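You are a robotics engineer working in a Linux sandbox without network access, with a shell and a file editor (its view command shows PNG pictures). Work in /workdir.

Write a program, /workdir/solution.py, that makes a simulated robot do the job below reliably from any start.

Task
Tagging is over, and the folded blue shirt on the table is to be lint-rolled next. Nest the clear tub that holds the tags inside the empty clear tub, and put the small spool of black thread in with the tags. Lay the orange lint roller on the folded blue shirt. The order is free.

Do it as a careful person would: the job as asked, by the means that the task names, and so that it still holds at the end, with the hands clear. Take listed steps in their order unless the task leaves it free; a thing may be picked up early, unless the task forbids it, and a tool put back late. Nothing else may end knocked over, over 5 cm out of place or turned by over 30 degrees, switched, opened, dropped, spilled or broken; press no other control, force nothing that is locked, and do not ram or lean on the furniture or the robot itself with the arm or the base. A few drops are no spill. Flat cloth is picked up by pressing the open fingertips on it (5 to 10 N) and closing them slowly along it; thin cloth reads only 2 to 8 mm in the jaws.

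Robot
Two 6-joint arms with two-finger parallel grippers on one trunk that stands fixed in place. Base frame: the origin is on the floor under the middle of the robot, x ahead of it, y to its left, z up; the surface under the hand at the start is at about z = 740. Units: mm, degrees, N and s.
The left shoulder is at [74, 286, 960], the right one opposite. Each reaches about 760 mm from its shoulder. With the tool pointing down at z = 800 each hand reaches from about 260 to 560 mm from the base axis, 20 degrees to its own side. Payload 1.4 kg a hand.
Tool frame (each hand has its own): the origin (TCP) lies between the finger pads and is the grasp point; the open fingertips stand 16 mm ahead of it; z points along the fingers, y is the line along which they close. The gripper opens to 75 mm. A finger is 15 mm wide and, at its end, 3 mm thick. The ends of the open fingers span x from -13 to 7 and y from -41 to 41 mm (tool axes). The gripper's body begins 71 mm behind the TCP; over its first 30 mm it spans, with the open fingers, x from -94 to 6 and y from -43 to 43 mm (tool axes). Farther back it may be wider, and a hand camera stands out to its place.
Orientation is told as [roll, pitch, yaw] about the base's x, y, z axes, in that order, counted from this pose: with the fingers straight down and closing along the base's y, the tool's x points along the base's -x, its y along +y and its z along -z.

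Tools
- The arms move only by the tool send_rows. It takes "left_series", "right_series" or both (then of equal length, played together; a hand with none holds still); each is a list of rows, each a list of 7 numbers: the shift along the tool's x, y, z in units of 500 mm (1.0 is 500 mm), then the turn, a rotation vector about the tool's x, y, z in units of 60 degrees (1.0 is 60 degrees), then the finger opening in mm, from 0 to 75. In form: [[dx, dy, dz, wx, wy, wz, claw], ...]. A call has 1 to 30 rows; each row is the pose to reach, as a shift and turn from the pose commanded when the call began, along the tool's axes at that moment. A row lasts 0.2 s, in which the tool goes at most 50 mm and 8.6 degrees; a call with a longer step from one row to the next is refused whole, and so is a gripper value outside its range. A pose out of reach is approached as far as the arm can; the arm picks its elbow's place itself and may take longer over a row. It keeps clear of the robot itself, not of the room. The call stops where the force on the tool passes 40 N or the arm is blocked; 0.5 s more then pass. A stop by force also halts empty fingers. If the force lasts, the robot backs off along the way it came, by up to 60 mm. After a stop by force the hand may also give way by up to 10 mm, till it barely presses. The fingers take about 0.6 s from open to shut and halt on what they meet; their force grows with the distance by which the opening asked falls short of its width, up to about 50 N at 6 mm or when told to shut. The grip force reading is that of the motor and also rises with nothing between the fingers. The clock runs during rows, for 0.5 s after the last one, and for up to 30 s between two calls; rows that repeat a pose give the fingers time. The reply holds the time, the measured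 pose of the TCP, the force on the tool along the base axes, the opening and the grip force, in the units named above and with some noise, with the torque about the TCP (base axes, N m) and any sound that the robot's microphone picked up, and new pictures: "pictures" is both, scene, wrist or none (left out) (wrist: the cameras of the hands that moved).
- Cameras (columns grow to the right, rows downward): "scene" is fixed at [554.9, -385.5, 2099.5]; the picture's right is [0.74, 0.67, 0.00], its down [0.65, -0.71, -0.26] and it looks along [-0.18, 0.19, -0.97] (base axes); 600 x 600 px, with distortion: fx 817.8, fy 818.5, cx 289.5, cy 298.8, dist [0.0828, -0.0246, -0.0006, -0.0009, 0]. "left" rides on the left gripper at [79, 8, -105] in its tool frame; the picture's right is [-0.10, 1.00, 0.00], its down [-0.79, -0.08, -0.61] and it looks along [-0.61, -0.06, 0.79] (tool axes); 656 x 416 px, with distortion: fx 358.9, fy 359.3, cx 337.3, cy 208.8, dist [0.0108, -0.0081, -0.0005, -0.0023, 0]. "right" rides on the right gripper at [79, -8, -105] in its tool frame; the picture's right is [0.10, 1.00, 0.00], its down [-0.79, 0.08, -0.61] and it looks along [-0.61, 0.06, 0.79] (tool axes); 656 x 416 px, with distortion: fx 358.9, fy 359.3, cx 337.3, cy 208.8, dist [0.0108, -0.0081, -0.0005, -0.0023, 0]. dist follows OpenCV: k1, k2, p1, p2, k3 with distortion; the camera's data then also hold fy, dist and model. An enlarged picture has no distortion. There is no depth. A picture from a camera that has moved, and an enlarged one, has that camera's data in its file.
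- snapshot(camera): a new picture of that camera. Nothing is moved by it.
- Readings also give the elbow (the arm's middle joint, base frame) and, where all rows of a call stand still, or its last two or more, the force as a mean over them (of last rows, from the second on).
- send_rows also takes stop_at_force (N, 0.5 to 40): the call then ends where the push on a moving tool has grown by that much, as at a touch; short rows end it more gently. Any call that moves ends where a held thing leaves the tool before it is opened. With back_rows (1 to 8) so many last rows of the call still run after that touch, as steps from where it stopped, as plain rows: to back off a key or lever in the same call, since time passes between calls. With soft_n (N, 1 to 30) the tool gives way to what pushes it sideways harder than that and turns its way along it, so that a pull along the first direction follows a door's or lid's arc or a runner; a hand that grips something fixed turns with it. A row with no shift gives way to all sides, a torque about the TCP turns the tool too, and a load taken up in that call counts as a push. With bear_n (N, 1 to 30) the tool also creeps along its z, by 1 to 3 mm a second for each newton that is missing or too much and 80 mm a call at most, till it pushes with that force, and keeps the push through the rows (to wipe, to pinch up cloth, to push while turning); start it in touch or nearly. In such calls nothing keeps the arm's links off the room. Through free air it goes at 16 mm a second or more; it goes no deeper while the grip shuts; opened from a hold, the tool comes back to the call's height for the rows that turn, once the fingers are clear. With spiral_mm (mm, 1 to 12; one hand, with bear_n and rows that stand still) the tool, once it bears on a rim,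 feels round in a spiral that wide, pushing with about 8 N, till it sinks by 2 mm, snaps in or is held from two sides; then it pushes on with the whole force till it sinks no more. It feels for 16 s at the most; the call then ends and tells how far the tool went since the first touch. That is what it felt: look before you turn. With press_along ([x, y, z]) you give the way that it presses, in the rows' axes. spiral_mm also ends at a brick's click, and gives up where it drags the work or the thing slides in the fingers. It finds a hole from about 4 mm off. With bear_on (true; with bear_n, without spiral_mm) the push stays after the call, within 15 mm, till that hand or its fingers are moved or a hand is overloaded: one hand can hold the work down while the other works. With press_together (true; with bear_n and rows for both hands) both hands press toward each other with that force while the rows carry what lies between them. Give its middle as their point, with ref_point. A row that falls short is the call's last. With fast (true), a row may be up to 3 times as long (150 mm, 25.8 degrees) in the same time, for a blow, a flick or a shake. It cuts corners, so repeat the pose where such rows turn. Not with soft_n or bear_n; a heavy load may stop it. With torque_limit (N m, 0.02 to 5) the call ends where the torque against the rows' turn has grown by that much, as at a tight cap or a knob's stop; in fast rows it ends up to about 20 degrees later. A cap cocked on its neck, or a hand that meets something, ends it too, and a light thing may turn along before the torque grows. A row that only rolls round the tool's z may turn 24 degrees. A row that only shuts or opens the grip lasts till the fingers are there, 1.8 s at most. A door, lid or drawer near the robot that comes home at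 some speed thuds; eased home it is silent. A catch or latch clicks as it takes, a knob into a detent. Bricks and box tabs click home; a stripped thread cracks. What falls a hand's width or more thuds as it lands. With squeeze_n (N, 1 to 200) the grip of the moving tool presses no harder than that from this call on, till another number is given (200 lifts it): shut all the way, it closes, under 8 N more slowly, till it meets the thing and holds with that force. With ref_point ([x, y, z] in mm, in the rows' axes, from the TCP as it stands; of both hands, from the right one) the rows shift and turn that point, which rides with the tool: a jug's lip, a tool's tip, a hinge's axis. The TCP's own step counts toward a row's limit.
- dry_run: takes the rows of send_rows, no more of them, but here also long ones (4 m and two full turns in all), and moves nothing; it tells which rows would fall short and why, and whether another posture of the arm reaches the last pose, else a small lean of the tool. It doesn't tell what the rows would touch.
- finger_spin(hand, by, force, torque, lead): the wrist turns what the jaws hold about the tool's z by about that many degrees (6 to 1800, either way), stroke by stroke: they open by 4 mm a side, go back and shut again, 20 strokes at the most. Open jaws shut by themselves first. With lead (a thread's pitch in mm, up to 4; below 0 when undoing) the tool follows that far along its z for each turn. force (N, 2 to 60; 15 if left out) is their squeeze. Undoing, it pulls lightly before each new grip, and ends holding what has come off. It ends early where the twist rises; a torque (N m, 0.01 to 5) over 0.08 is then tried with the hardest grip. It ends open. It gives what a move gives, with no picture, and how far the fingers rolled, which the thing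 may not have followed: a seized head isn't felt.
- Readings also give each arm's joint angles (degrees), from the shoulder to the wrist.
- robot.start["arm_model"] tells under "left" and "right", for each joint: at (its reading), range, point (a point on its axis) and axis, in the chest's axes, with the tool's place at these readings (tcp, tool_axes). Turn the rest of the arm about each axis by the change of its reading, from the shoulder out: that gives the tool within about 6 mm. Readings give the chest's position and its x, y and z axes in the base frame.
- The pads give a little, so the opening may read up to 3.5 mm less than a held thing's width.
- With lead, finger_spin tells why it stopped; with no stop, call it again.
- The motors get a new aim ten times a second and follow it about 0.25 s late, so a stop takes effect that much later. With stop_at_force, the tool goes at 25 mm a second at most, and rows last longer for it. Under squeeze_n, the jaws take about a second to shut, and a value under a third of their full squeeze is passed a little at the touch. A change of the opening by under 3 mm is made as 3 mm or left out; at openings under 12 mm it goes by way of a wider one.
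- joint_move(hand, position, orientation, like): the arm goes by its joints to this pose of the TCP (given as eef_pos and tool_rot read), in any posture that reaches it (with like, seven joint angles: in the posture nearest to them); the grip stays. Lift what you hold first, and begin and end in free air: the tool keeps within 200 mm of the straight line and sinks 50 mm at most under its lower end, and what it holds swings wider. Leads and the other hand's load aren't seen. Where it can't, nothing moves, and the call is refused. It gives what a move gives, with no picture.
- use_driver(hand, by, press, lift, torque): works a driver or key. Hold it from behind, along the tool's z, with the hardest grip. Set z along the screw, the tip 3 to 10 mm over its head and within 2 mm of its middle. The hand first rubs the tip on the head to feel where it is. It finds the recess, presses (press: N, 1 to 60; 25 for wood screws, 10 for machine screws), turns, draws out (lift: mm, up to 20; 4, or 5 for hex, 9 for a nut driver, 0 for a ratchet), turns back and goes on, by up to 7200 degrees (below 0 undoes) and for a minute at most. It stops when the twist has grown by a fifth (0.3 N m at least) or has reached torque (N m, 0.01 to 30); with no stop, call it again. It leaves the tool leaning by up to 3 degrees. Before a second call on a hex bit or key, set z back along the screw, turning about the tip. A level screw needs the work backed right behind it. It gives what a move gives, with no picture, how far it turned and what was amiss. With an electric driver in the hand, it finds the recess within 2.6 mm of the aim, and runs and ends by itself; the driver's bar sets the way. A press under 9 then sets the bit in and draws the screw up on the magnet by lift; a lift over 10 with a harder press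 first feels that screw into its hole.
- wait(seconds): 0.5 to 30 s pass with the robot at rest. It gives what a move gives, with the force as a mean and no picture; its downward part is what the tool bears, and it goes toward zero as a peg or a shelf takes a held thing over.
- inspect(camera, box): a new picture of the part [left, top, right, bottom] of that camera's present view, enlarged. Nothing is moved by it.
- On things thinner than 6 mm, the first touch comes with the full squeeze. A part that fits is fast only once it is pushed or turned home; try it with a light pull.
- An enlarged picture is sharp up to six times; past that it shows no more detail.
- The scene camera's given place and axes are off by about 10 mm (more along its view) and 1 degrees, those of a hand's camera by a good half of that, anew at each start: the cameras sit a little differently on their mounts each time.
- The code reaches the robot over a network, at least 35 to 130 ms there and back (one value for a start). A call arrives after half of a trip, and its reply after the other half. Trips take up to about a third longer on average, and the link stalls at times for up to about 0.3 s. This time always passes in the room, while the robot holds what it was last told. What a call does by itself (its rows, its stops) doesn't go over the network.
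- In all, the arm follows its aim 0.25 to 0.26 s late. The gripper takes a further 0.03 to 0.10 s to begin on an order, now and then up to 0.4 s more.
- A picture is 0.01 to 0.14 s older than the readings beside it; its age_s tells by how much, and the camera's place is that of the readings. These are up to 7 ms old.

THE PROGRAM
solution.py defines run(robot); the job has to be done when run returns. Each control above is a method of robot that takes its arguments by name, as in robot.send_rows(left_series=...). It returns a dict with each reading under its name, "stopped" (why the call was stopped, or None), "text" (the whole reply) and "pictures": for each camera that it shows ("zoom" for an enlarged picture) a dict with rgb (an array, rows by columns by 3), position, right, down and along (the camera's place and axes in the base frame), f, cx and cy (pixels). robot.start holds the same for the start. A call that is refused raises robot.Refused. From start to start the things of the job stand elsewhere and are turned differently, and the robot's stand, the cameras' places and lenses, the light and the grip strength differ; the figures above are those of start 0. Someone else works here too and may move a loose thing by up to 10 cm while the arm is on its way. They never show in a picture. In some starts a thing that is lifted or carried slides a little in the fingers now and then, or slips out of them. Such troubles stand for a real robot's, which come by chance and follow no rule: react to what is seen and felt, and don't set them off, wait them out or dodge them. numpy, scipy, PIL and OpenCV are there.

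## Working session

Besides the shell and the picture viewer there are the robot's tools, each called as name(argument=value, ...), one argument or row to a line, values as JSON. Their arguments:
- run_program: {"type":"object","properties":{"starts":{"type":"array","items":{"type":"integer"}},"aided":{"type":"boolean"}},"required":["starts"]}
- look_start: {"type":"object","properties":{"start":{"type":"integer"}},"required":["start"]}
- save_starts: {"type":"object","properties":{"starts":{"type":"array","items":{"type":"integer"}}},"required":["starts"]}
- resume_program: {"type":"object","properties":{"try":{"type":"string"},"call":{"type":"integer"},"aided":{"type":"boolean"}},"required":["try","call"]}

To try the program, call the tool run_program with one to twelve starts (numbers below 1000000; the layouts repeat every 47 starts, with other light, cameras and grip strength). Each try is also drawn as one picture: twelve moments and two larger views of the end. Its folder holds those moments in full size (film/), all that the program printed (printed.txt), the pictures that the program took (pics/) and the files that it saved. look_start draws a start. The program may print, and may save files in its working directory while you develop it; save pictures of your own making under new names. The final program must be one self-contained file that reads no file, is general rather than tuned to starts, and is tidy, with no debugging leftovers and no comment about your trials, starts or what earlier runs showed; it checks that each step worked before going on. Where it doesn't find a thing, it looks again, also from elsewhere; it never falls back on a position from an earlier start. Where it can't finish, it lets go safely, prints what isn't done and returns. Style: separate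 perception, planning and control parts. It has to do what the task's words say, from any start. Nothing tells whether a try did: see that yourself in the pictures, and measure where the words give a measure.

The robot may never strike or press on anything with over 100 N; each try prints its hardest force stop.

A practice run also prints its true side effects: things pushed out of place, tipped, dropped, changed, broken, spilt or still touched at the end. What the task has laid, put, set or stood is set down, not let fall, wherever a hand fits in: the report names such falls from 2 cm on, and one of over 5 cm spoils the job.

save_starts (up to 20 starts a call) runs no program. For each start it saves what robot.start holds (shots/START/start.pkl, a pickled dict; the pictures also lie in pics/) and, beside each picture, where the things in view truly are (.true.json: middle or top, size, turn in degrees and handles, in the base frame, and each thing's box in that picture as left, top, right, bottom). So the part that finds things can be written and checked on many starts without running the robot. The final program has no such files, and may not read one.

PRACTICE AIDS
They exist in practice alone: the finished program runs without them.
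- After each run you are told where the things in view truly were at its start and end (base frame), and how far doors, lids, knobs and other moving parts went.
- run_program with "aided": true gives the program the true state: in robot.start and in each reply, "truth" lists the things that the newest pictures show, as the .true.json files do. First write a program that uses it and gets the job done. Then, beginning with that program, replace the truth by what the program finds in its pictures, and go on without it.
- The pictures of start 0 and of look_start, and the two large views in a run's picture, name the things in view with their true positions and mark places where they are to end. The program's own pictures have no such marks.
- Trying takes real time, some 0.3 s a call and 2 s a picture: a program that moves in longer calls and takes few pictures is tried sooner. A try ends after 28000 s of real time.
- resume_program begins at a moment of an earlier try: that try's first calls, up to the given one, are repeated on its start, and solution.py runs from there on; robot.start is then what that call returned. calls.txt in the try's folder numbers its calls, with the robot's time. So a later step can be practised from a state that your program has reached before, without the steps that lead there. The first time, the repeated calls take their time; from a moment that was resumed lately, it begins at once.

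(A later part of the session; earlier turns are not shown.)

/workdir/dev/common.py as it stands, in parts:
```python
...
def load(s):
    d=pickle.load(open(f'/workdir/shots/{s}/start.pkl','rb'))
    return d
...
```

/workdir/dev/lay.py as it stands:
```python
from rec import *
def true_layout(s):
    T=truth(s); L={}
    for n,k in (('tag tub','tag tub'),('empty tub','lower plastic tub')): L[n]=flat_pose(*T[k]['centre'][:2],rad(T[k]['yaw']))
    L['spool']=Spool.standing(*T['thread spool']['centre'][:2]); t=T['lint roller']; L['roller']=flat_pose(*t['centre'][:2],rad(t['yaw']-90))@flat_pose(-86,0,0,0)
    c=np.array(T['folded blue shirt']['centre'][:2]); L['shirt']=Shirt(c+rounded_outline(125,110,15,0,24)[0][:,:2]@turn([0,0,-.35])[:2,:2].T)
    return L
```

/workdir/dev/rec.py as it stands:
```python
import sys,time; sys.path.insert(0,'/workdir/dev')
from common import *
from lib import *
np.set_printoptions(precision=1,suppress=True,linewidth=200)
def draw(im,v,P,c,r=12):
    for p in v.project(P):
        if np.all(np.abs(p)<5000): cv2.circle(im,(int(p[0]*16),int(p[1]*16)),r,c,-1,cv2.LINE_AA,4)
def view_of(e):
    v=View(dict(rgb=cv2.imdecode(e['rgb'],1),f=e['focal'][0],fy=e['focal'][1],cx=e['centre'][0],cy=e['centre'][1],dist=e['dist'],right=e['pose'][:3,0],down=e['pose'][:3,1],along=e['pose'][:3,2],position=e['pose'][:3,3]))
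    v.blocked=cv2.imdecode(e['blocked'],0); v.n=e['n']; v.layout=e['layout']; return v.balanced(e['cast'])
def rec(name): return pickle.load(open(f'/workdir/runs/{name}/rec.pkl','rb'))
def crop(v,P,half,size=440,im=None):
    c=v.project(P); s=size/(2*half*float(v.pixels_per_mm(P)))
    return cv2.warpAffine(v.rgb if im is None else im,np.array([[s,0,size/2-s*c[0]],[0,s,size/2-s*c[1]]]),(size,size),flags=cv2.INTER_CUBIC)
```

```bash
cd /workdir; cat parts/60_arm.py
```

```text
# ======================================================================================
# Control: one arm with its gripper and camera
# ======================================================================================

class Trouble(Exception):
    """A step can't go on as it was planned."""


class Arm:
    """Moves the tool to true poses on the table map, and takes located pictures."""

    FRICTION_LAG = rad([0.15, 0.65, 0.4, 0.3, 0.28, 0.3])

    def __init__(self, robot, hand, calibration):
        self.robot, self.hand, self.calibration = robot, hand, calibration
        self.kinematics = calibration.kinematics[hand]
        self.side = 1.0 if hand == "left" else -1.0
        self.reply = robot.start
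        self.commanded = self.read()
        self.opening, self.parked = WIDE_OPEN, False
        self.told_mount = inverse(View(robot.start["pictures"][hand]).read_pose) @ self.read()
        self.mount_shifts, self.reads, self.cameras, self.cast = [], [], [], None

    def read(self):
        return read_tool_pose(self.reply, self.hand)

    def pose(self):
        return self.calibration.true_pose(self.hand, self.read())

    def gap(self):
        return self.reply[self.hand + "_finger_gap"]

    def mount(self):
        """The tool's pose in the camera's axes."""
        return shifted(self.told_mount, np.median(self.mount_shifts, axis=0) if self.mount_shifts else 0.0)

    def is_calibrated(self):
        return self.hand in self.calibration.seen

    def _swing(self, read):
        angles = Rotation.from_matrix(read[:3, :3] @ FINGERS_DOWN).as_euler("xyz", degrees=True)
        try:
            self.reply = self.robot.joint_move(hand=self.hand, position=read[:3, 3].tolist(),
                                               orientation=angles.tolist(), like=self.kinematics.readings(read))
        except self.robot.Refused as refusal:
            note("refused", read[:3, 3], str(refusal))
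            return False
        self.commanded, self.parked = self.read() if self.reply["stopped"] else read, False
        return not self.reply["stopped"]

    def _swing_to_reading(self, read):
        """Goes by the joints, through free air; where the robot finds no direct way, by way of a middle pose."""
        middle = tool_pose(np.array([330.0, self.side * 300.0, 970.0]))
        if not (self._swing(read) or (self._swing(middle) and self._swing(read))):
            raise Trouble(f"the {self.hand} arm finds no way to its next pose")

    def swing_to(self, pose):
        self._swing_to_reading(self.calibration.read_poses(self.hand, pose)[0])

    def park(self):
        """Takes the hand to the robot's side, out of the scene camera's way."""
        if not self.parked:
            self._swing_to_reading(tool_pose(np.array([160.0, self.side * 570.0, 990.0]), self.side * rad(70)))
            self.parked = True

    def _rows(self, commands):
        steps = inverse(self.commanded) @ np.array(commands)
        rows = [[*(step[:3, 3] / 500.0), *(turn_vector(step[:3, :3]) / rad(60)), self.opening] for step in steps]
        return {self.hand + "_series": np.array(rows).tolist()}

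    def _send(self, commands, **options):
        for first in range(0, len(commands), 30):
            part = commands[first:first + 30]
            self.reply = self.robot.send_rows(**self._rows(part), **options)
            if self.reply["stopped"] or "out of reach" in self.reply["text"]:
                self.commanded = self.read()
                note(self.reply["text"][-400:])
                raise Trouble(f"the {self.hand} arm stopped: {self.reply['stopped'] or 'out of reach'}")
            self.commanded = part[-1]

    def can_follow(self, waypoints):
        text = self.robot.dry_run(**self._rows(self.calibration.read_poses(self.hand, waypoints)))["text"]
        if "fall short" in text: note(text)
        return "fall short" not in text

    def follow(self, waypoints, step):
        """Goes along straight legs at `step` mm a row, leading each joint by what its friction holds it back."""
        path = [self.read()]
        for waypoint in self.calibration.read_poses(self.hand, waypoints):
            path += legs(path[-1], self.kinematics.within_reach(waypoint), step, rad(0.25 * step))
        joints, jacobians = self.kinematics.solve([self.commanded] + path)[0], self.kinematics.jacobians(np.array(path))
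        lead, commands = joints[0] - joints[1], [self.commanded]
        for pose, jacobian, way in zip(path[1:], jacobians[1:], np.sign(np.diff(joints[1:], axis=0))):
            lead = way * np.clip(way * lead, self.FRICTION_LAG, 2.5 * self.FRICTION_LAG)
            commands += legs(commands[-1], self.kinematics.within_reach(stepped(pose, jacobian @ lead)), 48.0, rad(8.2))
        self._send(commands[1:] + commands[-1:])

    def move_to(self, pose, step, within):
        """Goes straight to the pose and corrects what is left over."""
        for _ in range(3):
            self.follow([pose], step)
            distance, angle = gap_between(self.pose(), pose)
            note("  move", step_between(pose, self.pose())[:3], np.degrees(angle))
            if distance < within and angle < rad(0.6 * within):
                break

    def lower(self, depth):
        """Goes straight down by that much, or till the hand or its load touches something."""
        self._send(legs(self.commanded, raised(self.commanded, -depth), 5.0, 1.0), stop_at_force=12.0)

    def set_fingers(self, opening, **options):
        self.opening = opening
        self._send([self.commanded], **options)

    def place(self, view, reply, table, hidden):
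        """Gives a view, taken at the readings of `reply`, its true pose; where the table shows, the arm learns from it.

        `hidden` holds the points of the bodies that cover the table. Without a `table` nothing is learnt.
        """
        read, gap = view.read_pose @ self.told_mount, reply[self.hand + "_finger_gap"]
        if gap > WIDE_OPEN - 0.5 and len(self.mount_shifts) < 7:
            fit = find_open_fingers(view, read)
            if fit.share > 0.75:
                self.mount_shifts.append((inverse(view.pose) @ fit.pose)[:3, 3] - self.told_mount[:3, 3])
        view.pose = self.calibration.true_pose(self.hand, read) @ inverse(self.mount())
        block_fingers(view, view.pose @ self.mount(), gap)
        cast = colour_cast(view) if self.cast is None else self.cast
        view.balanced(cast)
        guess = view.pose  # dev
        if table is not None and table.locate(view, self.is_calibrated(), hidden) and self.mount_shifts:
            self.reads, self.cameras, self.cast = self.reads + [read], self.cameras + [view.pose], cast
            self.calibration.learn(self.hand, np.array(self.reads), np.array(self.cameras) @ self.mount())
        seen = view.pose  # dev
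        view.pose = self.calibration.true_pose(self.hand, read) @ inverse(self.mount())
        note("look", self.hand, getattr(view, "agreement", None), step_between(guess @ self.mount(), seen @ self.mount())[:3], np.degrees(gap_between(guess, seen)[1]), "left", gap_between(view.pose @ self.mount(), seen @ self.mount())[0], len(self.mount_shifts), view=view, seen=seen)
        return view

    def look(self, table, hidden):
        """A picture from the hand, once that has come to rest."""
        self.reply = self.robot.wait(seconds=0.5)
        return self.place(View(self.robot.snapshot(camera=self.hand)["pictures"][self.hand]), self.reply, table, hidden)
```

```bash
cd /workdir; cat parts/50_plan.py
```

```text
# ======================================================================================
# Planning: room for the hand
# ======================================================================================

@dataclass
class Block:
    """A prism on a rounded rectangle (half x, half y, corner radius); with a `wall` it is hollow."""
    pose: np.ndarray
    outline: tuple
    height: float
    wall: float = np.inf

    def distances(self, points):
        """How far the points lie beside the block, and how far above its top."""
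        local = transform(inverse(self.pose), points)
        beside = rounded_distance(local[..., 0], local[..., 1], *self.outline)
        return np.maximum(beside, -beside - self.wall), local[..., 2] - self.height


def clearance(points, blocks):
    return min((np.maximum(*block.distances(points)).min() for block in blocks), default=np.inf)


def tub_blocks(pose):
    return [Block(pose, Tub.FLANGE_OUT[:3], Tub.HEIGHT, 12.0)]


def spool_blocks(pose):
    radius, top = (Spool.RADIUS, Spool.HALF) if Spool.stands(pose) else (24.0, Spool.RADIUS)
    return [Block(make_pose(position=pose[:3, 3]), (radius,) * 3, top)]


def roller_blocks(pose):
    parts = ((23.0, (47.0, 59.0, 20.0), 47.0), (110.0, (40.0, 15.0, 2.0), 47.0), (171.0, (22.0, 15.0, 8.0), 30.0))
    return [Block(pose @ flat_pose(x, 0.0, 0.0, 0.0), outline, height) for x, outline, height in parts]


def platform_blocks(base):
    return [Block(base @ flat_pose(*Platform.MIDDLE, 0.0, 0.0), (*Platform.HALF, 1.0), Platform.TOP)]


BLOCKS = {"tag tub": tub_blocks, "empty tub": tub_blocks, "spool": spool_blocks, "roller": roller_blocks}


def blocks_of(layout, names):
    return [block for name in names if name in layout and name in BLOCKS for block in BLOCKS[name](layout[name])]


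HAND_BULK = np.vstack([lattice((50, 25), (43, 21.5), (15, 15)) + [-44, 0, -86],
                       lattice((50, 50), (52, 52), (20, 20)) + [-44, 0, -145],
                       lattice((14, 14), (22, 22), (15, 15)) + [79, 0, -105],
                       lattice((12, 12), (15, 15), (0, 1)) + [38, 0, -96]])


def finger_points(opening):
    return np.vstack([line for side in (-1, 1) for line in finger_lines(opening, side)])


def stand_off(tools):
    """Where the hand takes its last look before a grasp, and where it goes back to after letting go."""
    return drawn_back(tools, 60.0)


# ======================================================================================
# Planning: how each thing is held and where it may go
# ======================================================================================

@dataclass
class Grasp:
    tool: np.ndarray        # the tool's pose in the thing's own frame
    width: float            # of what lies between the pads
    cost: float = 0.0
    slack: float = 9.0      # a wider gap than this allows means that the fingers have caught something else

    def opening(self):
        return self.width + 24.0

    def holds_at(self, gap):
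        return gap > max(1.2, self.width - 9.0)


def tool_pose(position, yaw=0.0, tilt=0.0, lean=0.0, pad=(0.0, 0.0)):
    """A tool pose with the pads' point (x, z) at `position`; `lean` turns about the closing line, `tilt` slants it."""
    rotation = turn([0.0, 0.0, yaw]) @ FINGERS_DOWN @ turn([tilt, 0.0, 0.0]) @ turn([0.0, lean, 0.0])
    return make_pose(rotation, position - rotation @ [pad[0], 0.0, pad[1]])


def lowest_pad_point(lean):
    return FINGER_PAD[np.argmax(FINGER_PAD @ [-np.sin(lean), np.cos(lean)])]


LEANS = rad(np.arange(-40, 41, 8))


def tub_grasps(pose):
    """One wall is pinched across its flange and its ledge, which keeps the tub from swinging in the fingers.

    What lies in a leaning tub has slid to its low end, so a pinch toward the high end costs more.
    """
    slant, depth, grasps = rad(13), 19.0, []
    long_walls = [(side, along, 60.3, 58.0, abs(along) / 15) for side in (-90, 90) for along in (0, -15, 15, -30, 30)]
    short_walls = [(side, 0, 87.3, 31.0, 3.0) for side in (0, 180)]
    for (side, along, out, straight, cost), way, lean in itertools.product(long_walls + short_walls, (1, -1), LEANS):
        tips = np.array([along, out - depth * np.sin(slant), Tub.HEIGHT - depth * np.cos(slant)])
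        tool = tool_pose(tips, (1 - way) * np.pi / 2, way * slant, lean, lowest_pad_point(lean))
        fingers = transform(tool, finger_points(0.0))
        if np.abs(fingers[fingers[:, 2] < Tub.HEIGHT + 4.0, 0]).max() < straight:
            wall = flat_pose(0.0, 0.0, rad(side), 0.0)
            uphill = max(along * (pose @ wall)[2, 0], 0.0)
            grasps.append(Grasp(wall @ tool, 5.5, cost + (lean / rad(20)) ** 2 + uphill, 2.5))
    return grasps


def spool_grasps(pose):
    if Spool.stands(pose):
        return [Grasp(tool_pose(5.0 * UP, yaw, 0.0, lean, (-3.0, 1.0)), 2 * Spool.RADIUS, (lean / rad(25)) ** 2)
                for yaw, lean in itertools.product(rad(np.arange(0, 360, 15)), LEANS)]
    from_table = inverse(Spool.lying(0.0, 0.0, 0.0, 0.0))
    return [Grasp(from_table @ tool_pose(4.0 * UP, quarter * np.pi / 2, 0.0, lean, lowest_pad_point(lean)),
                  2 * (Spool.HALF if quarter % 2 else Spool.RADIUS), (lean / rad(20)) ** 2 + 2.0 * (quarter % 2))
            for quarter, lean in itertools.product(range(4), LEANS)]


def roller_grasps(_):
    """By the handle if the arm reaches it, else by the fork's band; never by the sticky roll."""
    grasps, yaws = [], (0.0, np.pi)
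    for x, yaw, tilt, lean, depth in itertools.product((94.0, 104.0, 114.0, 124.0), yaws, rad(np.arange(-55, 56, 11)),
                                                       rad(np.arange(-48, 49, 12)), (8.0, 0.0)):
        cost = (tilt / rad(35)) ** 2 + (lean / rad(30)) ** 2 + (x - 94.0) / 20 + (8.0 - depth) / 8
        grasp = Grasp(tool_pose(Roller.on_axis(x, 0.0), yaw, tilt, lean, (-4.0, -depth)), 26.0, cost)
        fingers = transform(grasp.tool, finger_points(grasp.width))
        if fingers[fingers[:, 2] < 50.0, 0].min() > Roller.NECK:
            grasps.append(grasp)
    for index, side, yaw, lean in itertools.product((3, 4, 5, 6), (1, -1), yaws, rad(np.arange(-48, 49, 8))):
        before, at, after = Roller.FORK[index - 1:index + 2] * [1, side]
        tool = tool_pose([*at, 23.0], yaw + np.arctan2(*(after - before)[::-1]), 0.0, lean, lowest_pad_point(lean))
        grasp = Grasp(tool, 5.0, 5.0 + (lean / rad(30)) ** 2)
        fingers = transform(tool, finger_points(grasp.opening()))
        if np.hypot(fingers[:, 0], fingers[:, 2] - Roller.RADIUS).min() > Roller.RADIUS + 4.0:
            grasps.append(grasp)
    return grasps


GRASPS = {"tag tub": tub_grasps, "empty tub": tub_grasps, "spool": spool_grasps, "roller": roller_grasps}


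def resting_pose(name, pose):
    """The thing's pose when it rests at the origin in the way it does now."""
    if name != "spool":
        return np.eye(4)
    return Spool.standing(0.0, 0.0, 0.0) if Spool.stands(pose) else Spool.lying(0.0, 0.0, 0.0, 0.0)


def spool_goals(layout):
    rest = resting_pose("spool", layout["spool"])
    return [(layout["tag tub"] @ flat_pose(x, y, yaw, Tub.TAGS_Z) @ rest, (x / 10) ** 2 + (y / 20) ** 2)
            for x, y, _ in lattice((14, 14), (36, 18), (0, 1)) for yaw in rad(np.arange(0, 360, 15))]


def tub_goals(layout):
    """Just above the seat, where the outer fingertip comes to the lower tub's rim."""
    return [(layout["empty tub"] @ flat_pose(0.0, 0.0, yaw, Tub.NESTED_RISE + 4.5), 0.0) for yaw in (0.0, np.pi)]


def roller_goals(layout):
    shirt, goals = layout["shirt"], []
    for (x, y, _), yaw in itertools.product(lattice((30, 10), (30, 10), (0, 1)), rad(np.arange(0, 360, 10))):
        pose = flat_pose(*(shirt.middle() + [x, y]), yaw, Shirt.TOP) @ flat_pose(-Roller.MIDDLE, 0.0, 0.0, 0.0)
        depth = shirt.depth_of(transform(pose, Roller.FEET)).min()
        if depth > 12.0:
            goals.append((pose, (max(40.0 - depth, 0.0) / 10) ** 2 + (np.hypot(x, y) / 20) ** 2))
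    return goals


def table_goals(name, pose, target, is_bare):
    """Places on the bare table, between the thing and its target, to rest it for another grasp."""
    middle, rest, goals = 0.6 * pose[:2, 3] + 0.4 * target, resting_pose(name, pose), []
    for (x, y, _), yaw in itertools.product(lattice((160, 40), (160, 40), (0, 1)), rad(np.arange(0, 360, 30))):
        goal = flat_pose(*(middle + [x, y]), yaw) @ rest
        if is_bare(transform(goal, BODIES[name])).all():
            goals.append((goal, (np.hypot(x, y) / 80) ** 2))
    return goals


def nearby_goals(name, home, platform, is_bare):
    """Places clear of the platform that the thing can be slid to; if at all possible it stays near its home."""
    goals = []
    for x, y, degrees in lattice((88, 4), (88, 4), (25, 12.5)):
        goal = stepped(home, np.array([x, y, 0.0, 0.0, 0.0, rad(degrees)]))
        body = transform(goal, BODIES[name])
        if 9.0 < (room := clearance(body, platform)) < 35.0 and is_bare(body).mean() > 0.8:
            shift = np.hypot(x, y)
            goals.append((goal, shift / 40 + max(shift - 43.5, 0.0) + (max(24.0 - room, 0.0) / 6) ** 2))
    return goals


# ======================================================================================
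# Planning: moving a thing
# ======================================================================================

@dataclass
class Plan:
    hand: str
    grasp: Grasp
    goal: np.ndarray        # the thing's pose when set down
    path: list              # the tool's poses from above the start to above the goal


class Planner:
    """Chooses hand, grasp, goal and path for one thing among the others."""

    PLATFORM_ROOM = 5.0

    def __init__(self, calibration, layout, name, target, least_margin=3.0):
        self.calibration, self.name, self.least_margin = calibration, name, least_margin
        self.target = blocks_of(layout, [target])
        self.others = blocks_of(layout, set(layout) - {name, target})
        self.platform = platform_blocks(calibration.base())

    def is_caught(self, pose):
        """Whether the thing, lying there, is too near the platform to be lifted."""
        return clearance(transform(pose, BODIES[self.name]), self.platform) < self.PLATFORM_ROOM

    def _reach_cost(self, hand, tools):
        """Grows toward the arm's limits; infinite where the tool can't come to these poses and leave them."""
        lifted = tools.copy()
        lifted[..., 2, 3] += 75.0 if self.target else 52.0
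        margin = self.calibration.margin(hand, [tools, lifted, stand_off(tools)]).min(axis=0)
        return np.where(margin > self.least_margin, (np.maximum(18.0 - margin, 0.0) / 8) ** 2, np.inf)

    def _hand_fits(self, grasp, thing):
        """Whether the open hand can come straight to its grasp of the thing and touch nothing on the way."""
        tool = thing @ grasp.tool
        tools = np.linspace(tool, stand_off(tool), 4)
        fingers, bulk = placed(tools, finger_points(grasp.opening())), placed(tools, HAND_BULK)
        around = self.others + self.platform
        return (fingers[..., 2].min() > TABLE_Z + 3.0 and bulk[..., 2].min() > TABLE_Z + 18.0
                and clearance(bulk, BLOCKS[self.name](thing) + self.target + self.others) > 14.0
                and clearance(bulk, self.platform) > 19.0
                and clearance(fingers, around) > 9.0 and clearance(fingers, self.target) > 3.5)

    def hover(self, hand, tool):
        """A pose over the tool's stand-off that is high enough to swing to, or None."""
        near = stand_off(tool)
        lowest = transform(near, np.vstack([HAND_BULK, finger_points(WIDE_OPEN)]))[:, 2].min()
        inward = unit(np.append(self.calibration.kinematics[hand].base - near[:2, 3], 0.0))
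        for distance in (0.0, 25.0, 50.0, 80.0, -30.0):
            pose = shifted(near, max(TABLE_Z + 120.0 - lowest, 20.0) * UP + distance * inward)
            if self.calibration.margin(hand, pose) > self.least_margin:
                return pose
        return None

    def _lifts(self, points):
        """For the points of hand and load at each step of a way: how high it takes to clear what lies near.

        The roller goes higher than the rest, as its roll may droop.
        """
        floor = TABLE_Z + (52.0 if self.name == "roller" else 32.0)
        lifts = np.maximum(floor - points[..., 2].min(axis=1), np.linspace(0.0, 25.0, len(points)))
        for blocks, berth in ((self.others, 35.0), (self.target, 90.0)):
            for beside, above in (block.distances(points) for block in blocks):
                lifts = np.maximum(lifts, np.where(beside < berth, 25.0 - above, 0.0).max(axis=1))
        return maximum_filter1d(lifts, 3, mode="nearest")

    def _keeps_off_platform(self, tools, grasp):
        """Whether hand and load have room on this way; the load may come no nearer than it is at either end."""
        rooms = [clearance(load, self.platform) for load in placed(tools @ inverse(grasp.tool), BODIES[self.name])]
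        return (min(rooms) > min(20.0, rooms[0], rooms[-1]) - 1.5
                and clearance(placed(tools, HAND_BULK), self.platform) > 19.0)

    def _path(self, hand, grasp, start, goal):
        """Tool poses that carry the thing no higher than it takes, in a bow round the platform if need be; or None."""
        for bow in (0.0, 50.0, 100.0):
            things = np.array([start] + legs(start, goal, 22.0, rad(6.0)))
            things[:, 0, 3] += bow * np.sin(np.linspace(0.0, np.pi, len(things)))
            tools = things @ grasp.tool
            lifts = self._lifts(np.concatenate([placed(things, BODIES[self.name]), placed(tools, HAND_BULK),
                                                placed(tools, finger_points(grasp.width))], axis=1))
            if lifts is None:
                break
            tools[:, 2, 3] += lifts
            if self._keeps_off_platform(tools, grasp):
                steady = np.abs(np.diff(self.calibration.kinematics[hand].solve(tools)[0], axis=0)).max() < rad(40)
                in_reach = self.calibration.margin(hand, tools).min() > self.least_margin - 1.0
                return list(tools) if steady and in_reach else None
        return None

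    def lookout(self, hand, grasp, tool, view, camera, points):
        """A way from the tool's pose, up and aside, to where its camera sees most of the points past the load."""
        def merit(shift):
            seen = view.sees(view.project(points, shifted(camera, shift)))
            return seen.mean() - np.linalg.norm(shift[:2]) / 700.0

        load, above = np.vstack([HAND_BULK, transform(inverse(grasp.tool), BODIES[self.name])]), raised(tool, 12.0)
        for shift in sorted(lattice((150, 30), (150, 30), (0, 1)) + 12.0 * UP, key=merit, reverse=True):
            way = np.linspace(above, shifted(tool, shift), 5)
            if (self.calibration.margin(hand, way).min() > self.least_margin and self._keeps_off_platform(way, grasp)
                    and clearance(placed(way, load), self.others) > 20.0
                    and clearance(transform(way[-1], load), self.platform) > 20.0):
                return [above, way[-1]] if shift[:2].any() else []
        return []

    def _goal_costs(self, hand, grasp, start, goals):
        poses, costs = np.array([pose for pose, _ in goals]), np.array([cost for _, cost in goals])
        return self._reach_cost(hand, poses @ grasp.tool) + costs + (angles_to(poses, start) / rad(120)) ** 2

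    def free(self, goals):
        """Those goals at which the thing keeps off the others and the platform."""
        return [(pose, cost) for pose, cost in goals
                if clearance(transform(pose, BODIES[self.name]), self.others) > 10.0 and not self.is_caught(pose)]

    def delivery(self, hand, grasp, start, goals):
        """The best plan that brings the thing, held by this grasp, to one of the goals; or None."""
        costs = self._goal_costs(hand, grasp, start, goals) if goals else np.zeros(0)
        for index in np.argsort(costs)[:min(25, np.isfinite(costs).sum())]:
            goal = goals[index][0]
            path = self._hand_fits(grasp, goal) and self._path(hand, grasp, start, goal)
            if path and self.hover(hand, goal @ grasp.tool) is not None:
                return Plan(hand, grasp, goal, path)
        return None

    def plans(self, start, goals):
        """Ways to bring the thing from where it rests to one of the goals, the best first."""
        grasps, goals = GRASPS[self.name](start), self.free(goals)
        options, tools = [], start @ np.array([grasp.tool for grasp in grasps])
        for hand in HANDS if goals else ():
            costs = self._reach_cost(hand, tools) + [grasp.cost for grasp in grasps]
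            likely = np.argsort(costs)[:np.isfinite(costs).sum()]
            for index in itertools.islice((index for index in likely if self._hand_fits(grasps[index], start)), 200):
                options.append((costs[index] + self._goal_costs(hand, grasps[index], start, goals).min(), hand, index))
        for cost, hand, index in sorted(options):
            if np.isfinite(cost) and self.hover(hand, tools[index]) is not None:
                plan = self.delivery(hand, grasps[index], start, goals)
                if plan:
                    plan.cost = cost  # dev
                    yield plan


class SlidePlanner(Planner):
    """Plans ways on which the thing stays on the table."""

    def _lifts(self, points):
        return np.full(len(points), -1.0) if clearance(points, self.others) > 4.0 else None
```

```bash
cd /workdir; cat parts/70_job.py
```

```text
# ======================================================================================
# Control: moving one thing
# ======================================================================================

@dataclass(frozen=True)
class Step:
    words: str
    thing: str
    target: str
    goals: object       # from the layout to the poses the thing may end in, each with a cost
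    test: object        # from the layout to whether the step is done

    def can_be_judged(self, layout):
        return self.thing in layout and self.target in layout

    def is_done(self, layout):
        return self.can_be_judged(layout) and self.test(layout)


STEPS = (Step("put the spool in with the tags", "spool", "tag tub", spool_goals, spool_is_with_tags),
         Step("nest the tag tub in the empty tub", "tag tub", "empty tub", tub_goals, tubs_are_nested),
         Step("lay the lint roller on the shirt", "roller", "shirt", roller_goals, roller_is_on_shirt))
SQUEEZE = {"spool": 20.0, "tag tub": 35.0, "empty tub": 35.0, "roller": 200.0}


def attempt(action, *arguments):
    """Runs the action; tells whether it went through without trouble."""
    try:
        action(*arguments)
    except Trouble as trouble:
        print(f"Trouble: {trouble}.")
        note("TROUBLE", str(trouble))
        return False
    return True


class Move:
    """One try at a step: fetch the thing, carry it, set it down, and leave the hand empty and parked."""

    def __init__(self, job, step, thing):
        self.job, self.step, self.thing, self.layout = job, step, thing, job.layout
        self.arm = self.plan = self.start = self.grasp = None
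        self.relay = self.holding = self.low = False

    def _planner(self, **options):
        target = None if self.relay else self.step.target
        return Planner(self.job.calibration, self.layout, self.thing, target, **options)

    def _bare_table(self, room):
        return self.job.scene.bare_table(room, transform(self.start, BODIES[self.thing]))

    def _table_goals(self):
        target = self.layout[self.step.target]
        middle = target.middle() if isinstance(target, Shirt) else target[:2, 3]
        return table_goals(self.thing, self.start, middle, self._bare_table(14.0))

    def _plans(self):
        """Direct plans first; then plans that rest the thing where a direct plan exists."""
        self.relay = False
        direct, goals = self._planner(), self.step.goals(self.layout)
        yield from direct.plans(self.start, goals)
        self.relay = True
        for plan in itertools.islice(self._planner().plans(self.start, self._table_goals()), 30):
            if next(direct.plans(plan.goal, goals), None):
                yield plan

    def _look(self):
        """A tub in the fingers hides too much of the table for the arm to learn from the view."""
        hidden = "tub" in self.thing and self.arm.opening == 0.0
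        return self.arm.look(None if hidden else self.job.scene.table, bodies_of(self.layout))

    def _is_in_place(self, views, name):
        """Whether the first view that shows the thing has it where the layout does; if not, the layout is mended."""
        before = self.layout[name]
        for view in views:
            pose = confirm(view, name, self.layout)
            if pose is not None:
                self.layout[name] = pose
                return True
            found = find_things(view, grid_around(before, 260.0), [name], {} if "tub" in name else self.layout)
            if name in found and gap_between(found[name], before)[0] < 140.0:
                if name == "tag tub" and "spool" in self.layout and spool_is_with_tags(self.layout):
                    found.update(find_spool(view, grid_around(found[name], 120.0), found[name]))
                note("moved", name, found[name][:3, 3] - before[:3, 3])
                self.layout.update(found)
                return False
        if not self.job.doubt_is_settled(name):
            raise Trouble(f"the {name} isn't seen where it was")
        return True

    def _tool(self):
        """The tool's pose for the planned grasp of the thing as it lies."""
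        return self.layout[self.thing] @ self.plan.grasp.tool

    def _choose(self):
        """Takes the best plan that hasn't failed before, and its arm."""
        self.start = self.layout[self.thing]
        self.plan = next((plan for plan in self._plans() if not self.job.has_failed(plan)), None)
        if self.plan is None:
            self.job.failed_plans.clear()
            raise Trouble(f"no arm has a way to move the {self.thing}")
        note("plan", self.thing, self.plan.hand, type(self).__name__, self.relay, self.plan.cost, self.plan.grasp.width, "tilt", np.degrees(np.arccos(min(1, -self._tool()[2, 2]))), self._tool()[:3, 3], self.plan.goal[:3, 3], [pose[2, 3].round() for pose in self.plan.path[::3]])
        if self.arm is not self.job.arms[self.plan.hand]:
            self._leave()
            self.arm = self.job.arms[self.plan.hand]

    def _hover(self, pose):
        """Swings the hand to above its grasp of the thing at that pose."""
        self.arm.swing_to(self._planner().hover(self.plan.hand, pose @ self.plan.grasp.tool))

    def _can_be_followed(self):
        start, end = self._tool(), self.plan.goal @ self.plan.grasp.tool
        path = self.plan.path[::1 + len(self.plan.path) // 20] + self.plan.path[-1:]
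        return self.arm.can_follow([stand_off(start), start, *path, end, stand_off(end)])

    def _line_up(self):
        """Goes to the stand-off, by sight; tells whether the thing still lies where the plan has it."""
        self.low = True
        for _ in range(3):
            self.arm.follow([stand_off(self._tool())], 25.0)
            if not self._is_in_place([self._look()], self.thing):
                return False
            if is_near(self.arm.pose(), stand_off(self._tool()), 7.0, 3.0):
                break
        return True

    def _approach(self):
        """Brings the open hand just before the thing, planning anew whenever that has been moved."""
        for _ in range(10):
            self._rise()
            self._choose()
            if not attempt(self._hover, self.start):
                self.job.failed_plans.append(self.plan)
                continue
            view = self._look()
            if not self.arm.is_calibrated():
                self.job.calibrate(self.arm)
            elif self._is_in_place([view], self.thing):
                if not self._can_be_followed():
                    self.job.failed_plans.append(self.plan)
                elif self._line_up():
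                    return
        raise Trouble(f"the hand doesn't get to the {self.thing}")

    def _check_grip(self):
        note("gap", self.arm.gap(), self.arm.reply[self.arm.hand + "_ft_force"])
        if not self.grasp.holds_at(self.arm.gap()):
            raise Trouble(f"the {self.thing} isn't in the fingers")

    def _take(self):
        self.start, self.grasp = self.layout[self.thing], self.plan.grasp
        self.arm.set_fingers(self.grasp.opening())
        for back, step, within in ((35.0, 18.0, 4.0), (0.0, 12.0, 2.0)):
            aim = drawn_back(self._tool(), back)
            self.arm.move_to(aim, step, within)
            x, y, ahead = transform(inverse(self.arm.pose()), aim[:3, 3])
            if ahead > 6.0 or np.hypot(x, y) > 10.0:
                raise Trouble(f"something holds the hand off the {self.thing}")
        self.arm.set_fingers(0.0, squeeze_n=SQUEEZE[self.thing])
        self._check_grip()
        if self.arm.gap() > self.grasp.width + self.grasp.slack:
            raise Trouble(f"the fingers have caught more than they should of the {self.thing}")
        self.holding = True

    def _load(self):
        """The pose of the thing in the fingers."""
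        return self.arm.pose() @ inverse(self.grasp.tool)

    def _measure_load(self, view):
        """A small thing is taken to sit in the fingers as planned."""

    def _check_lift(self):
        """For a small thing the opening tells all."""

    def _look_at_load(self):
        self.layout[self.thing] = self._load()
        view = self._look()
        self._measure_load(view)
        self.layout[self.thing] = self._load()
        block_body(view, transform(self._load(), BODIES[self.thing]))
        return view

    def _deliver(self, goals):
        """Carries the thing to above the best of the goals; gives that goal and the tool's pose over it."""
        for margin, grasp in itertools.product((1.5, -10.0), (self.grasp, self.plan.grasp)):
            planner = self._planner(least_margin=margin)
            plan = planner.delivery(self.arm.hand, grasp, self.arm.pose() @ inverse(grasp.tool), planner.free(goals))
            if plan is not None:
                self.grasp = grasp
                self.arm.follow(plan.path, 26.0)
                self._check_grip()
                return plan.goal, plan.path[-1]
        raise Trouble(f"the arm has no way on with the {self.thing}")

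    def _glance_at(self, name):
        view = self.job.scene.glance(self.layout[name])
        block_body(view, transform(self._load(), BODIES[self.thing]))
        note("look", "scene", view=view)
        return view

    def _views_of_target(self, tool, view):
        """Views of the target tub: from beside the tool's pose over it, then from back where the load came from."""
        target = self.step.target
        rim = transform(self.layout[target], Tub.EDGES.points)
        way = self._planner().lookout(self.arm.hand, self.grasp, tool, view, tool @ inverse(self.arm.mount()), rim)
        note("lookout", way and way[-1][:3, 3] - tool[:3, 3])
        if way and self.arm.can_follow(way):
            self.arm.follow(way, 26.0)
        yield self._look_at_load()
        yield self._glance_at(target)
        self._deliver([(self.start, 0.0)])
        yield self._glance_at(target)

    def _carry(self, view):
        """Brings the load, which the view shows, over its goal, following a tub that has been moved; gives the goal."""
        target = self.step.target
        if self.relay or target == "shirt":
            return self._deliver([(self.plan.goal, 0.0)] if self.relay else self.step.goals(self.layout))[0]
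        for _ in range(3):
            goal, tool = self._deliver(self.step.goals(self.layout))
            goal_in_target = inverse(self.layout[target]) @ goal
            if self._is_in_place(self._views_of_target(tool, view), target):
                others = [(pose, cost + 5.0) for pose, cost in self.step.goals(self.layout)]
                return self._deliver([(self.layout[target] @ goal_in_target, 0.0)] + others)[0]
        raise Trouble(f"the {target} doesn't stay in place")

    def _come_down(self, tool):
        for _ in range(2):
            self.arm.follow([raised(tool, -2.0)], 9.0)
            note("down", step_between(tool, self.arm.pose())[:3], self.arm.gap(), self.arm.reply[self.arm.hand + "_ft_force"])
            if self.arm.pose()[2, 3] < tool[2, 3] + 2.0:
                break

    def _lower_to(self, goal):
        tool = goal @ self.grasp.tool
        self.arm.move_to(raised(tool, min(self.arm.pose()[2, 3] - tool[2, 3], 42.0)), 16.0, 2.5)
        self._come_down(tool)

    def _set_down(self, goal):
        self._lower_to(goal)
        self.holding = False

    def _transport(self):
        self.arm.follow([raised(self._tool(), 32.0)], 12.0)
        self._check_grip()
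        view = self._look_at_load()
        self._check_lift()
        self._set_down(self._carry(view))

    def _rise(self):
        """Draws the hand back along its fingers and up into free air."""
        if self.low:
            tool = self.arm.pose()
            self.arm.follow([stand_off(tool)], 16.0)
            hover = self._planner().hover(self.arm.hand, tool)
            self.arm.opening = WIDE_OPEN
            self.arm.follow([raised(stand_off(tool), 20.0) if hover is None else hover], 30.0)
            self.low = False

    def _put_aside(self):
        """Sets down what the hand still holds: where it came from, or else on bare table."""
        self.relay = True
        goals = [(self.start, 0.0)] + [(pose, cost + 5.0) for pose, cost in self._table_goals()]
        self._set_down(self._deliver(goals)[0])

    def _lower_in_place(self):
        self.arm.lower(transform(self._load(), BODIES[self.thing])[:, 2].min() - TABLE_Z)

    def _let_go(self):
        for action in (self._put_aside, self._lower_in_place):
            if self.holding and self.grasp.holds_at(self.arm.gap()):
                attempt(action)
        if self.low and self.arm.opening == 0.0:
            self.layout[self.thing] = self._load()
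            attempt(self.arm.set_fingers, max(self.grasp.opening(), min(self.arm.gap() + 15.0, WIDE_OPEN)))

    def _leave(self):
        if self.arm is not None:
            for action in (self._rise, self.arm.park):
                attempt(action)

    def run(self):
        try:
            self._approach()
            self._take()
            self._transport()
        except Trouble:
            self.job.failed_plans += [self.plan] if self.plan else []
            raise
        finally:
            self._let_go()
            self._leave()


class Nesting(Move):
    """A tub is large enough for its slant in the fingers to matter, and may catch on the other's rim."""

    def __init__(self, job, step, thing):
        super().__init__(job, step, thing)
        self.scouts = set()

    def _choose(self):
        """Each arm first looks at the goal with its hand empty, to learn its own error there."""
        super()._choose()
        if not self.relay and self.arm not in self.scouts and gap_between(self.start, self.plan.goal)[0] > 100.0:
            self.scouts.add(self.arm)
            if attempt(self._hover, self.plan.goal):
                view = self._look()
                if self.arm.is_calibrated():
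                    self._is_in_place([view], self.step.target)
                self._choose()

    def _measure_load(self, view):
        """Mends the grasp by what the view shows of the tub; tells whether it shows it well."""
        fit = Tub.fit_held(view, self._load(), self.arm.pose())
        change = inverse(self.plan.grasp.tool) @ inverse(fit.pose) @ self.arm.pose()  # dev
        note("held", change[:3, 3], np.degrees(turn_vector(change[:3, :3])), fit.share, fit.in_view)
        if fit.share > 0.36:
            self.grasp = Grasp(inverse(fit.pose) @ self.arm.pose(), self.grasp.width)
        return fit.share > 0.36

    def _check_lift(self):
        """A tub that has swung far in the fingers at once is put back before it falls."""
        if not is_near(self.grasp.tool, self.plan.grasp.tool, 20.0, 18.0):
            self.grasp = self.plan.grasp
            super()._set_down(self.start)
            raise Trouble(f"the {self.thing} hangs badly in the fingers")

    def _is_seated(self, goal):
        note("seated", step_between(goal, self._load())[:3], np.degrees(tilt_of(self._load())))
        return self._load()[2, 3] < goal[2, 3] + 4.5 and tilt_of(self._load()) < rad(5.0)

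    def _set_down(self, goal):
        for tries_left in () if self.relay else (2, 1, 0):
            self._look_at_load()
            self._lower_to(goal)
            if (self._measure_load(self._look()) or not tries_left) and self._is_seated(goal):
                self.holding = False
                return
            self.arm.follow([raised(self.arm.pose(), 45.0)], 12.0)
            self._check_grip()
            self.grasp = self.plan.grasp
            view = self._look_at_load()
            if not tries_left:
                raise Trouble(f"the {self.thing} doesn't go into its seat")
            goal = self._carry(view)
        super()._set_down(goal)


class Laying(Move):
    """The roller may droop in the fingers. If its roll lands early, the grip is eased so that it can level out."""

    def _lower_to(self, goal):
        tool = goal @ self.grasp.tool
        for height in (45.0, 30.0, 20.0, 10.0, 2.0):
            aim = raised(tool, min(self.arm.pose()[2, 3] - tool[2, 3], height))
            self.arm.follow([aim], 9.0)
            note("lay", height, step_between(aim, self.arm.pose())[:3], self.arm.reply[self.arm.hand + "_ft_force"])
            if not is_near(self.arm.pose(), aim, 6.0, 3.0):
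                self.arm.set_fingers(0.0, squeeze_n=5.0)
                break
        self._come_down(tool)


class Slide(Move):
    """Draws a thing along the table, out from under the robot's platform."""

    def _planner(self, **options):
        return SlidePlanner(self.job.calibration, self.layout, self.thing, None, **options)

    def _plans(self):
        planner, home = self._planner(), self.job.homes.setdefault(self.thing, self.start)
        return planner.plans(self.start, nearby_goals(self.thing, home, planner.platform, self._bare_table(0.0)))

    def _transport(self):
        """The thing lags in the fingers, so the last bit is slid by sight."""
        self.holding = False
        self.arm.follow(self.plan.path, 10.0)
        for _ in range(3):
            self._check_grip()
            self.layout[self.thing] = self._load()
            pose = confirm(self._look(), self.thing, self.layout)
            if pose is None or is_near(pose, self.plan.goal, 2.0, 1.5):
                break
            self.arm.move_to(self.plan.goal @ inverse(pose) @ self.arm.pose(), 6.0, 2.0)


# ======================================================================================
# Control: the job
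# ======================================================================================

class Job:
    """Surveys the table, makes a move that is still needed, and surveys again till all is seen to be done."""

    TRIES = 6

    def __init__(self, robot):
        self.robot = robot
        self.calibration = Calibration({hand: Kinematics(robot.start, hand) for hand in HANDS})
        self.arms = {hand: Arm(robot, hand, self.calibration) for hand in HANDS}
        self.scene = SceneCamera(robot)
        self.layout, self.doubted, self.homes, self.failed_plans = {}, {}, {}, []

    def has_failed(self, plan):
        return any(plan.hand == failed.hand and is_near(plan.path[0], failed.path[0], 10.0, 7.0)
                   for failed in self.failed_plans)

    def doubt_is_settled(self, name):
        """Whether a hand failed to see the thing here before, and a survey has shown it here again since."""
        before, self.doubted[name] = self.doubted.get(name), self.layout[name]
        return before is not None and gap_between(before, self.layout[name])[0] < 8.0

    def _views_from_above(self, arm):
        """Views from poses that together cover the table on the arm's side."""
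        is_bare = self.scene.bare_table(0.0)
        for bearing, distance in itertools.product(rad([-10, -45, 25]), (260.0, 400.0)):
            yaw = arm.side * bearing
            position = np.append(arm.kinematics.base + distance * np.array([np.cos(yaw), np.sin(yaw)]), 930.0)
            pose = self.calibration.base() @ tool_pose(position, yaw)
            if is_bare(pose[:3, 3] + lattice((120, 20), (120, 20), (0, 1))).mean() > 0.25 and attempt(arm.swing_to, pose):
                yield arm.look(self.scene.table, bodies_of(self.layout))

    def calibrate(self, arm):
        if not any(arm.is_calibrated() for _ in self._views_from_above(arm)):
            raise Trouble(f"the {arm.hand} hand's camera finds no part of the table that it knows")

    def _missing(self):
        return [name for name in THINGS if name not in self.layout]

    def _search_with(self, arm):
        views = self._views_from_above(arm)
        while self._missing() and (view := next(views, None)):
            area = grid_around(shifted(view.pose, 180.0 * unit(view.pose[:3, 2] * [1, 1, 0])), 300.0)
            self.layout.update(find_things(view, area, self._missing(), self.layout))
        attempt(arm.park)

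    def survey(self):
        """Finds the things anew: with the scene camera, twice if need be, and then with the hands' cameras."""
        for arm in self.arms.values():
            attempt(arm.park)
        before, self.layout = self.layout, self.scene.survey(self.layout)
        if self.scene.base is not None and self.calibration.seen_base is None:
            self.calibration.anchor(self.scene.base)
        for hand, arm in self.arms.items():
            if not before and not arm.is_calibrated():
                arm.place(View(self.robot.start["pictures"][hand]), self.robot.start, self.scene.table, bodies_of(self.layout))
        if self._missing():
            self.layout = {**self.layout, **self.scene.survey(before)}
        for hand in reversed(HANDS):
            self._search_with(self.arms[hand])
        note("layout", {name: pose.middle() if name == "shirt" else (inverse(self.calibration.base()) @ pose)[:3, 3] for name, pose in self.layout.items()}, [step.is_done(self.layout) for step in STEPS], view=self.scene.view, layout=self.layout)

    def undone(self):
        return [step for step in STEPS if not step.is_done(self.layout)]

    def _next_move(self, step):
        for name in (step.thing, step.target):
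            if name in BODIES and Planner(self.calibration, self.layout, name, None).is_caught(self.layout[name]):
                return Slide(self, step, name)
        return {"spool": Move, "tag tub": Nesting, "roller": Laying}[step.thing](self, step, step.thing)

    def run(self):
        tries = dict.fromkeys(STEPS, 0)
        while True:
            self.survey()
            steps = [step for step in self.undone() if step.can_be_judged(self.layout) and tries[step] < self.TRIES]
            if not steps:
                return
            step = min(steps, key=lambda step: tries[step] // 3)
            tries[step] += 1
            attempt(self._next_move(step).run)


def run(robot):
    job = Job(robot)
    try:
        job.run()
    except robot.Refused as refusal:
        print(f"The robot refused a call: {refusal}")
    for step in job.undone():
        print(f"Not done, or not seen to be done: {step.words}.")
    if not job.undone():
        print("The job is done.")
```

```bash
cd /workdir; cat dev/ed.py; cat dev/t64.py; cat dev/t15.py; python3 -c "
import pickle
s=pickle.load(open('shots/17/start.pkl','rb'))
print(s['arm_model']['left']['range'])"
```

```text
import os; os.chdir('/workdir/parts')
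def _p(p): return p if p.endswith('.py') else p+'.py'
def sub(p, old, new):
    p=_p(p); s=open(p).read(); assert s.count(old)==1,(p,old[:60],s.count(old)); open(p,'w').write(s.replace(old,new))
def between(p,a,b,new):
    p=_p(p); s=open(p).read(); assert s.count(a)==1,(p,a[:60],s.count(a)); i=s.index(a); j=s.index(b,i) if b else len(s); open(p,'w').write(s[:i]+new+s[j:])
# sequential prediction error of the present Calibration on obs.pkl
from rec import *
O=pickle.load(open('obs.pkl','rb')); np.set_printoptions(precision=1,formatter={'float':lambda x:'%5.1f'%x}); R=[]
for name in sorted({o['name'] for o in O}):
    S=[o for o in O if o['name']==name and o['cam'] is not None]; st=rec(name)[0]
    C=Calibration({h:Kinematics(st,h) for h in HANDS}); C.anchor(S[0]['base']); got={h:[] for h in HANDS}
    for o in S:
        t=o['cam']@o['mount']; e=step_between(C.true_pose(o['h'],o['read']),t); R.append((len(got[o['h']]),o['gap']<11,o['agree'],np.linalg.norm(e[:3]),name,o['n']))
        if name+':'+o['h'] in sys.argv: print(o['n'],round(o['gap']),round(o['agree'],2),e*[1,1,1,57.3,57.3,57.3])
        if o['gap']>11: got[o['h']].append((o['read'],t)); C.learn(o['h'],*map(np.array,zip(*got[o['h']])))
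for t,S in (('first',[r for r in R if r[0]==1]),('free',[r for r in R if r[0]>1 and not r[1]]),('held',[r for r in R if r[1] and r[2]>0.75])):
    print(t,len(S),np.percentile([r[3] for r in S],[50,90,100]).round(1),[(r[4],r[5],round(float(r[3]),1)) for r in sorted(S,key=lambda r:-r[3])[:4]])
from lay import *
import sys
for s in ([int(a) for a in sys.argv[1:]] or range(40)):
    st=load(s); C=Calibration({h:Kinematics(st,h) for h in HANDS}); L=true_layout(s); line=f'{s:2d}'; t=time.time()
    for S in STEPS:
        n,tg=S.thing,S.target
        if tg in BODIES and Planner(C,L,tg,None).is_caught(L[tg]):
            P=SlidePlanner(C,L,tg,None); p=next(P.plans(L[tg],nearby_goals(tg,L[tg],P.platform,lambda x:np.ones(len(x),bool))),None)
            print('slide',p and (p.hand,p.cost,p.goal[:3,3]-L[tg][:3,3],np.degrees(gap_between(p.goal,L[tg])[1]),clearance(transform(p.goal,BODIES[tg]),P.platform),p.path[0][:3,3]))
            L[tg]=p.goal
        P=Planner(C,L,n,tg); p=next(P.plans(L[n],S.goals(L)),None)
        if p is None: line+=f' | {n[:3]} NONE {L[n][:2,3].round()} {np.degrees(yaw_of(L[n])):.0f}'; continue
        T0=L[n]@p.grasp.tool; T1=p.goal@p.grasp.tool
        line+=f' | {n[:3]} {p.hand[0]} c{p.cost:4.1f} w{p.grasp.width:2.0f} tilt{np.degrees(np.arccos(min(1,-T0[2,2]))):3.0f} m{C.margin(p.hand,T0):3.0f}{C.margin(p.hand,T1):3.0f} z{max(q[2,3] for q in p.path)-T0[2,3]:4.0f}'
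        L[n]=p.goal
    if 'NONE' in line or s in (1,2,3,4,7,9,10,12,14,16,26,31,37,38) or sys.argv[1:]: print(line,'%.1fs'%(time.time()-t))
[[-148.0, 173.0], [-88.0, 118.0], [0.0, 0.0], [2.0, 175.0], [-88.0, 88.0], [2.0, 178.0], [-118.0, 118.0]]
```

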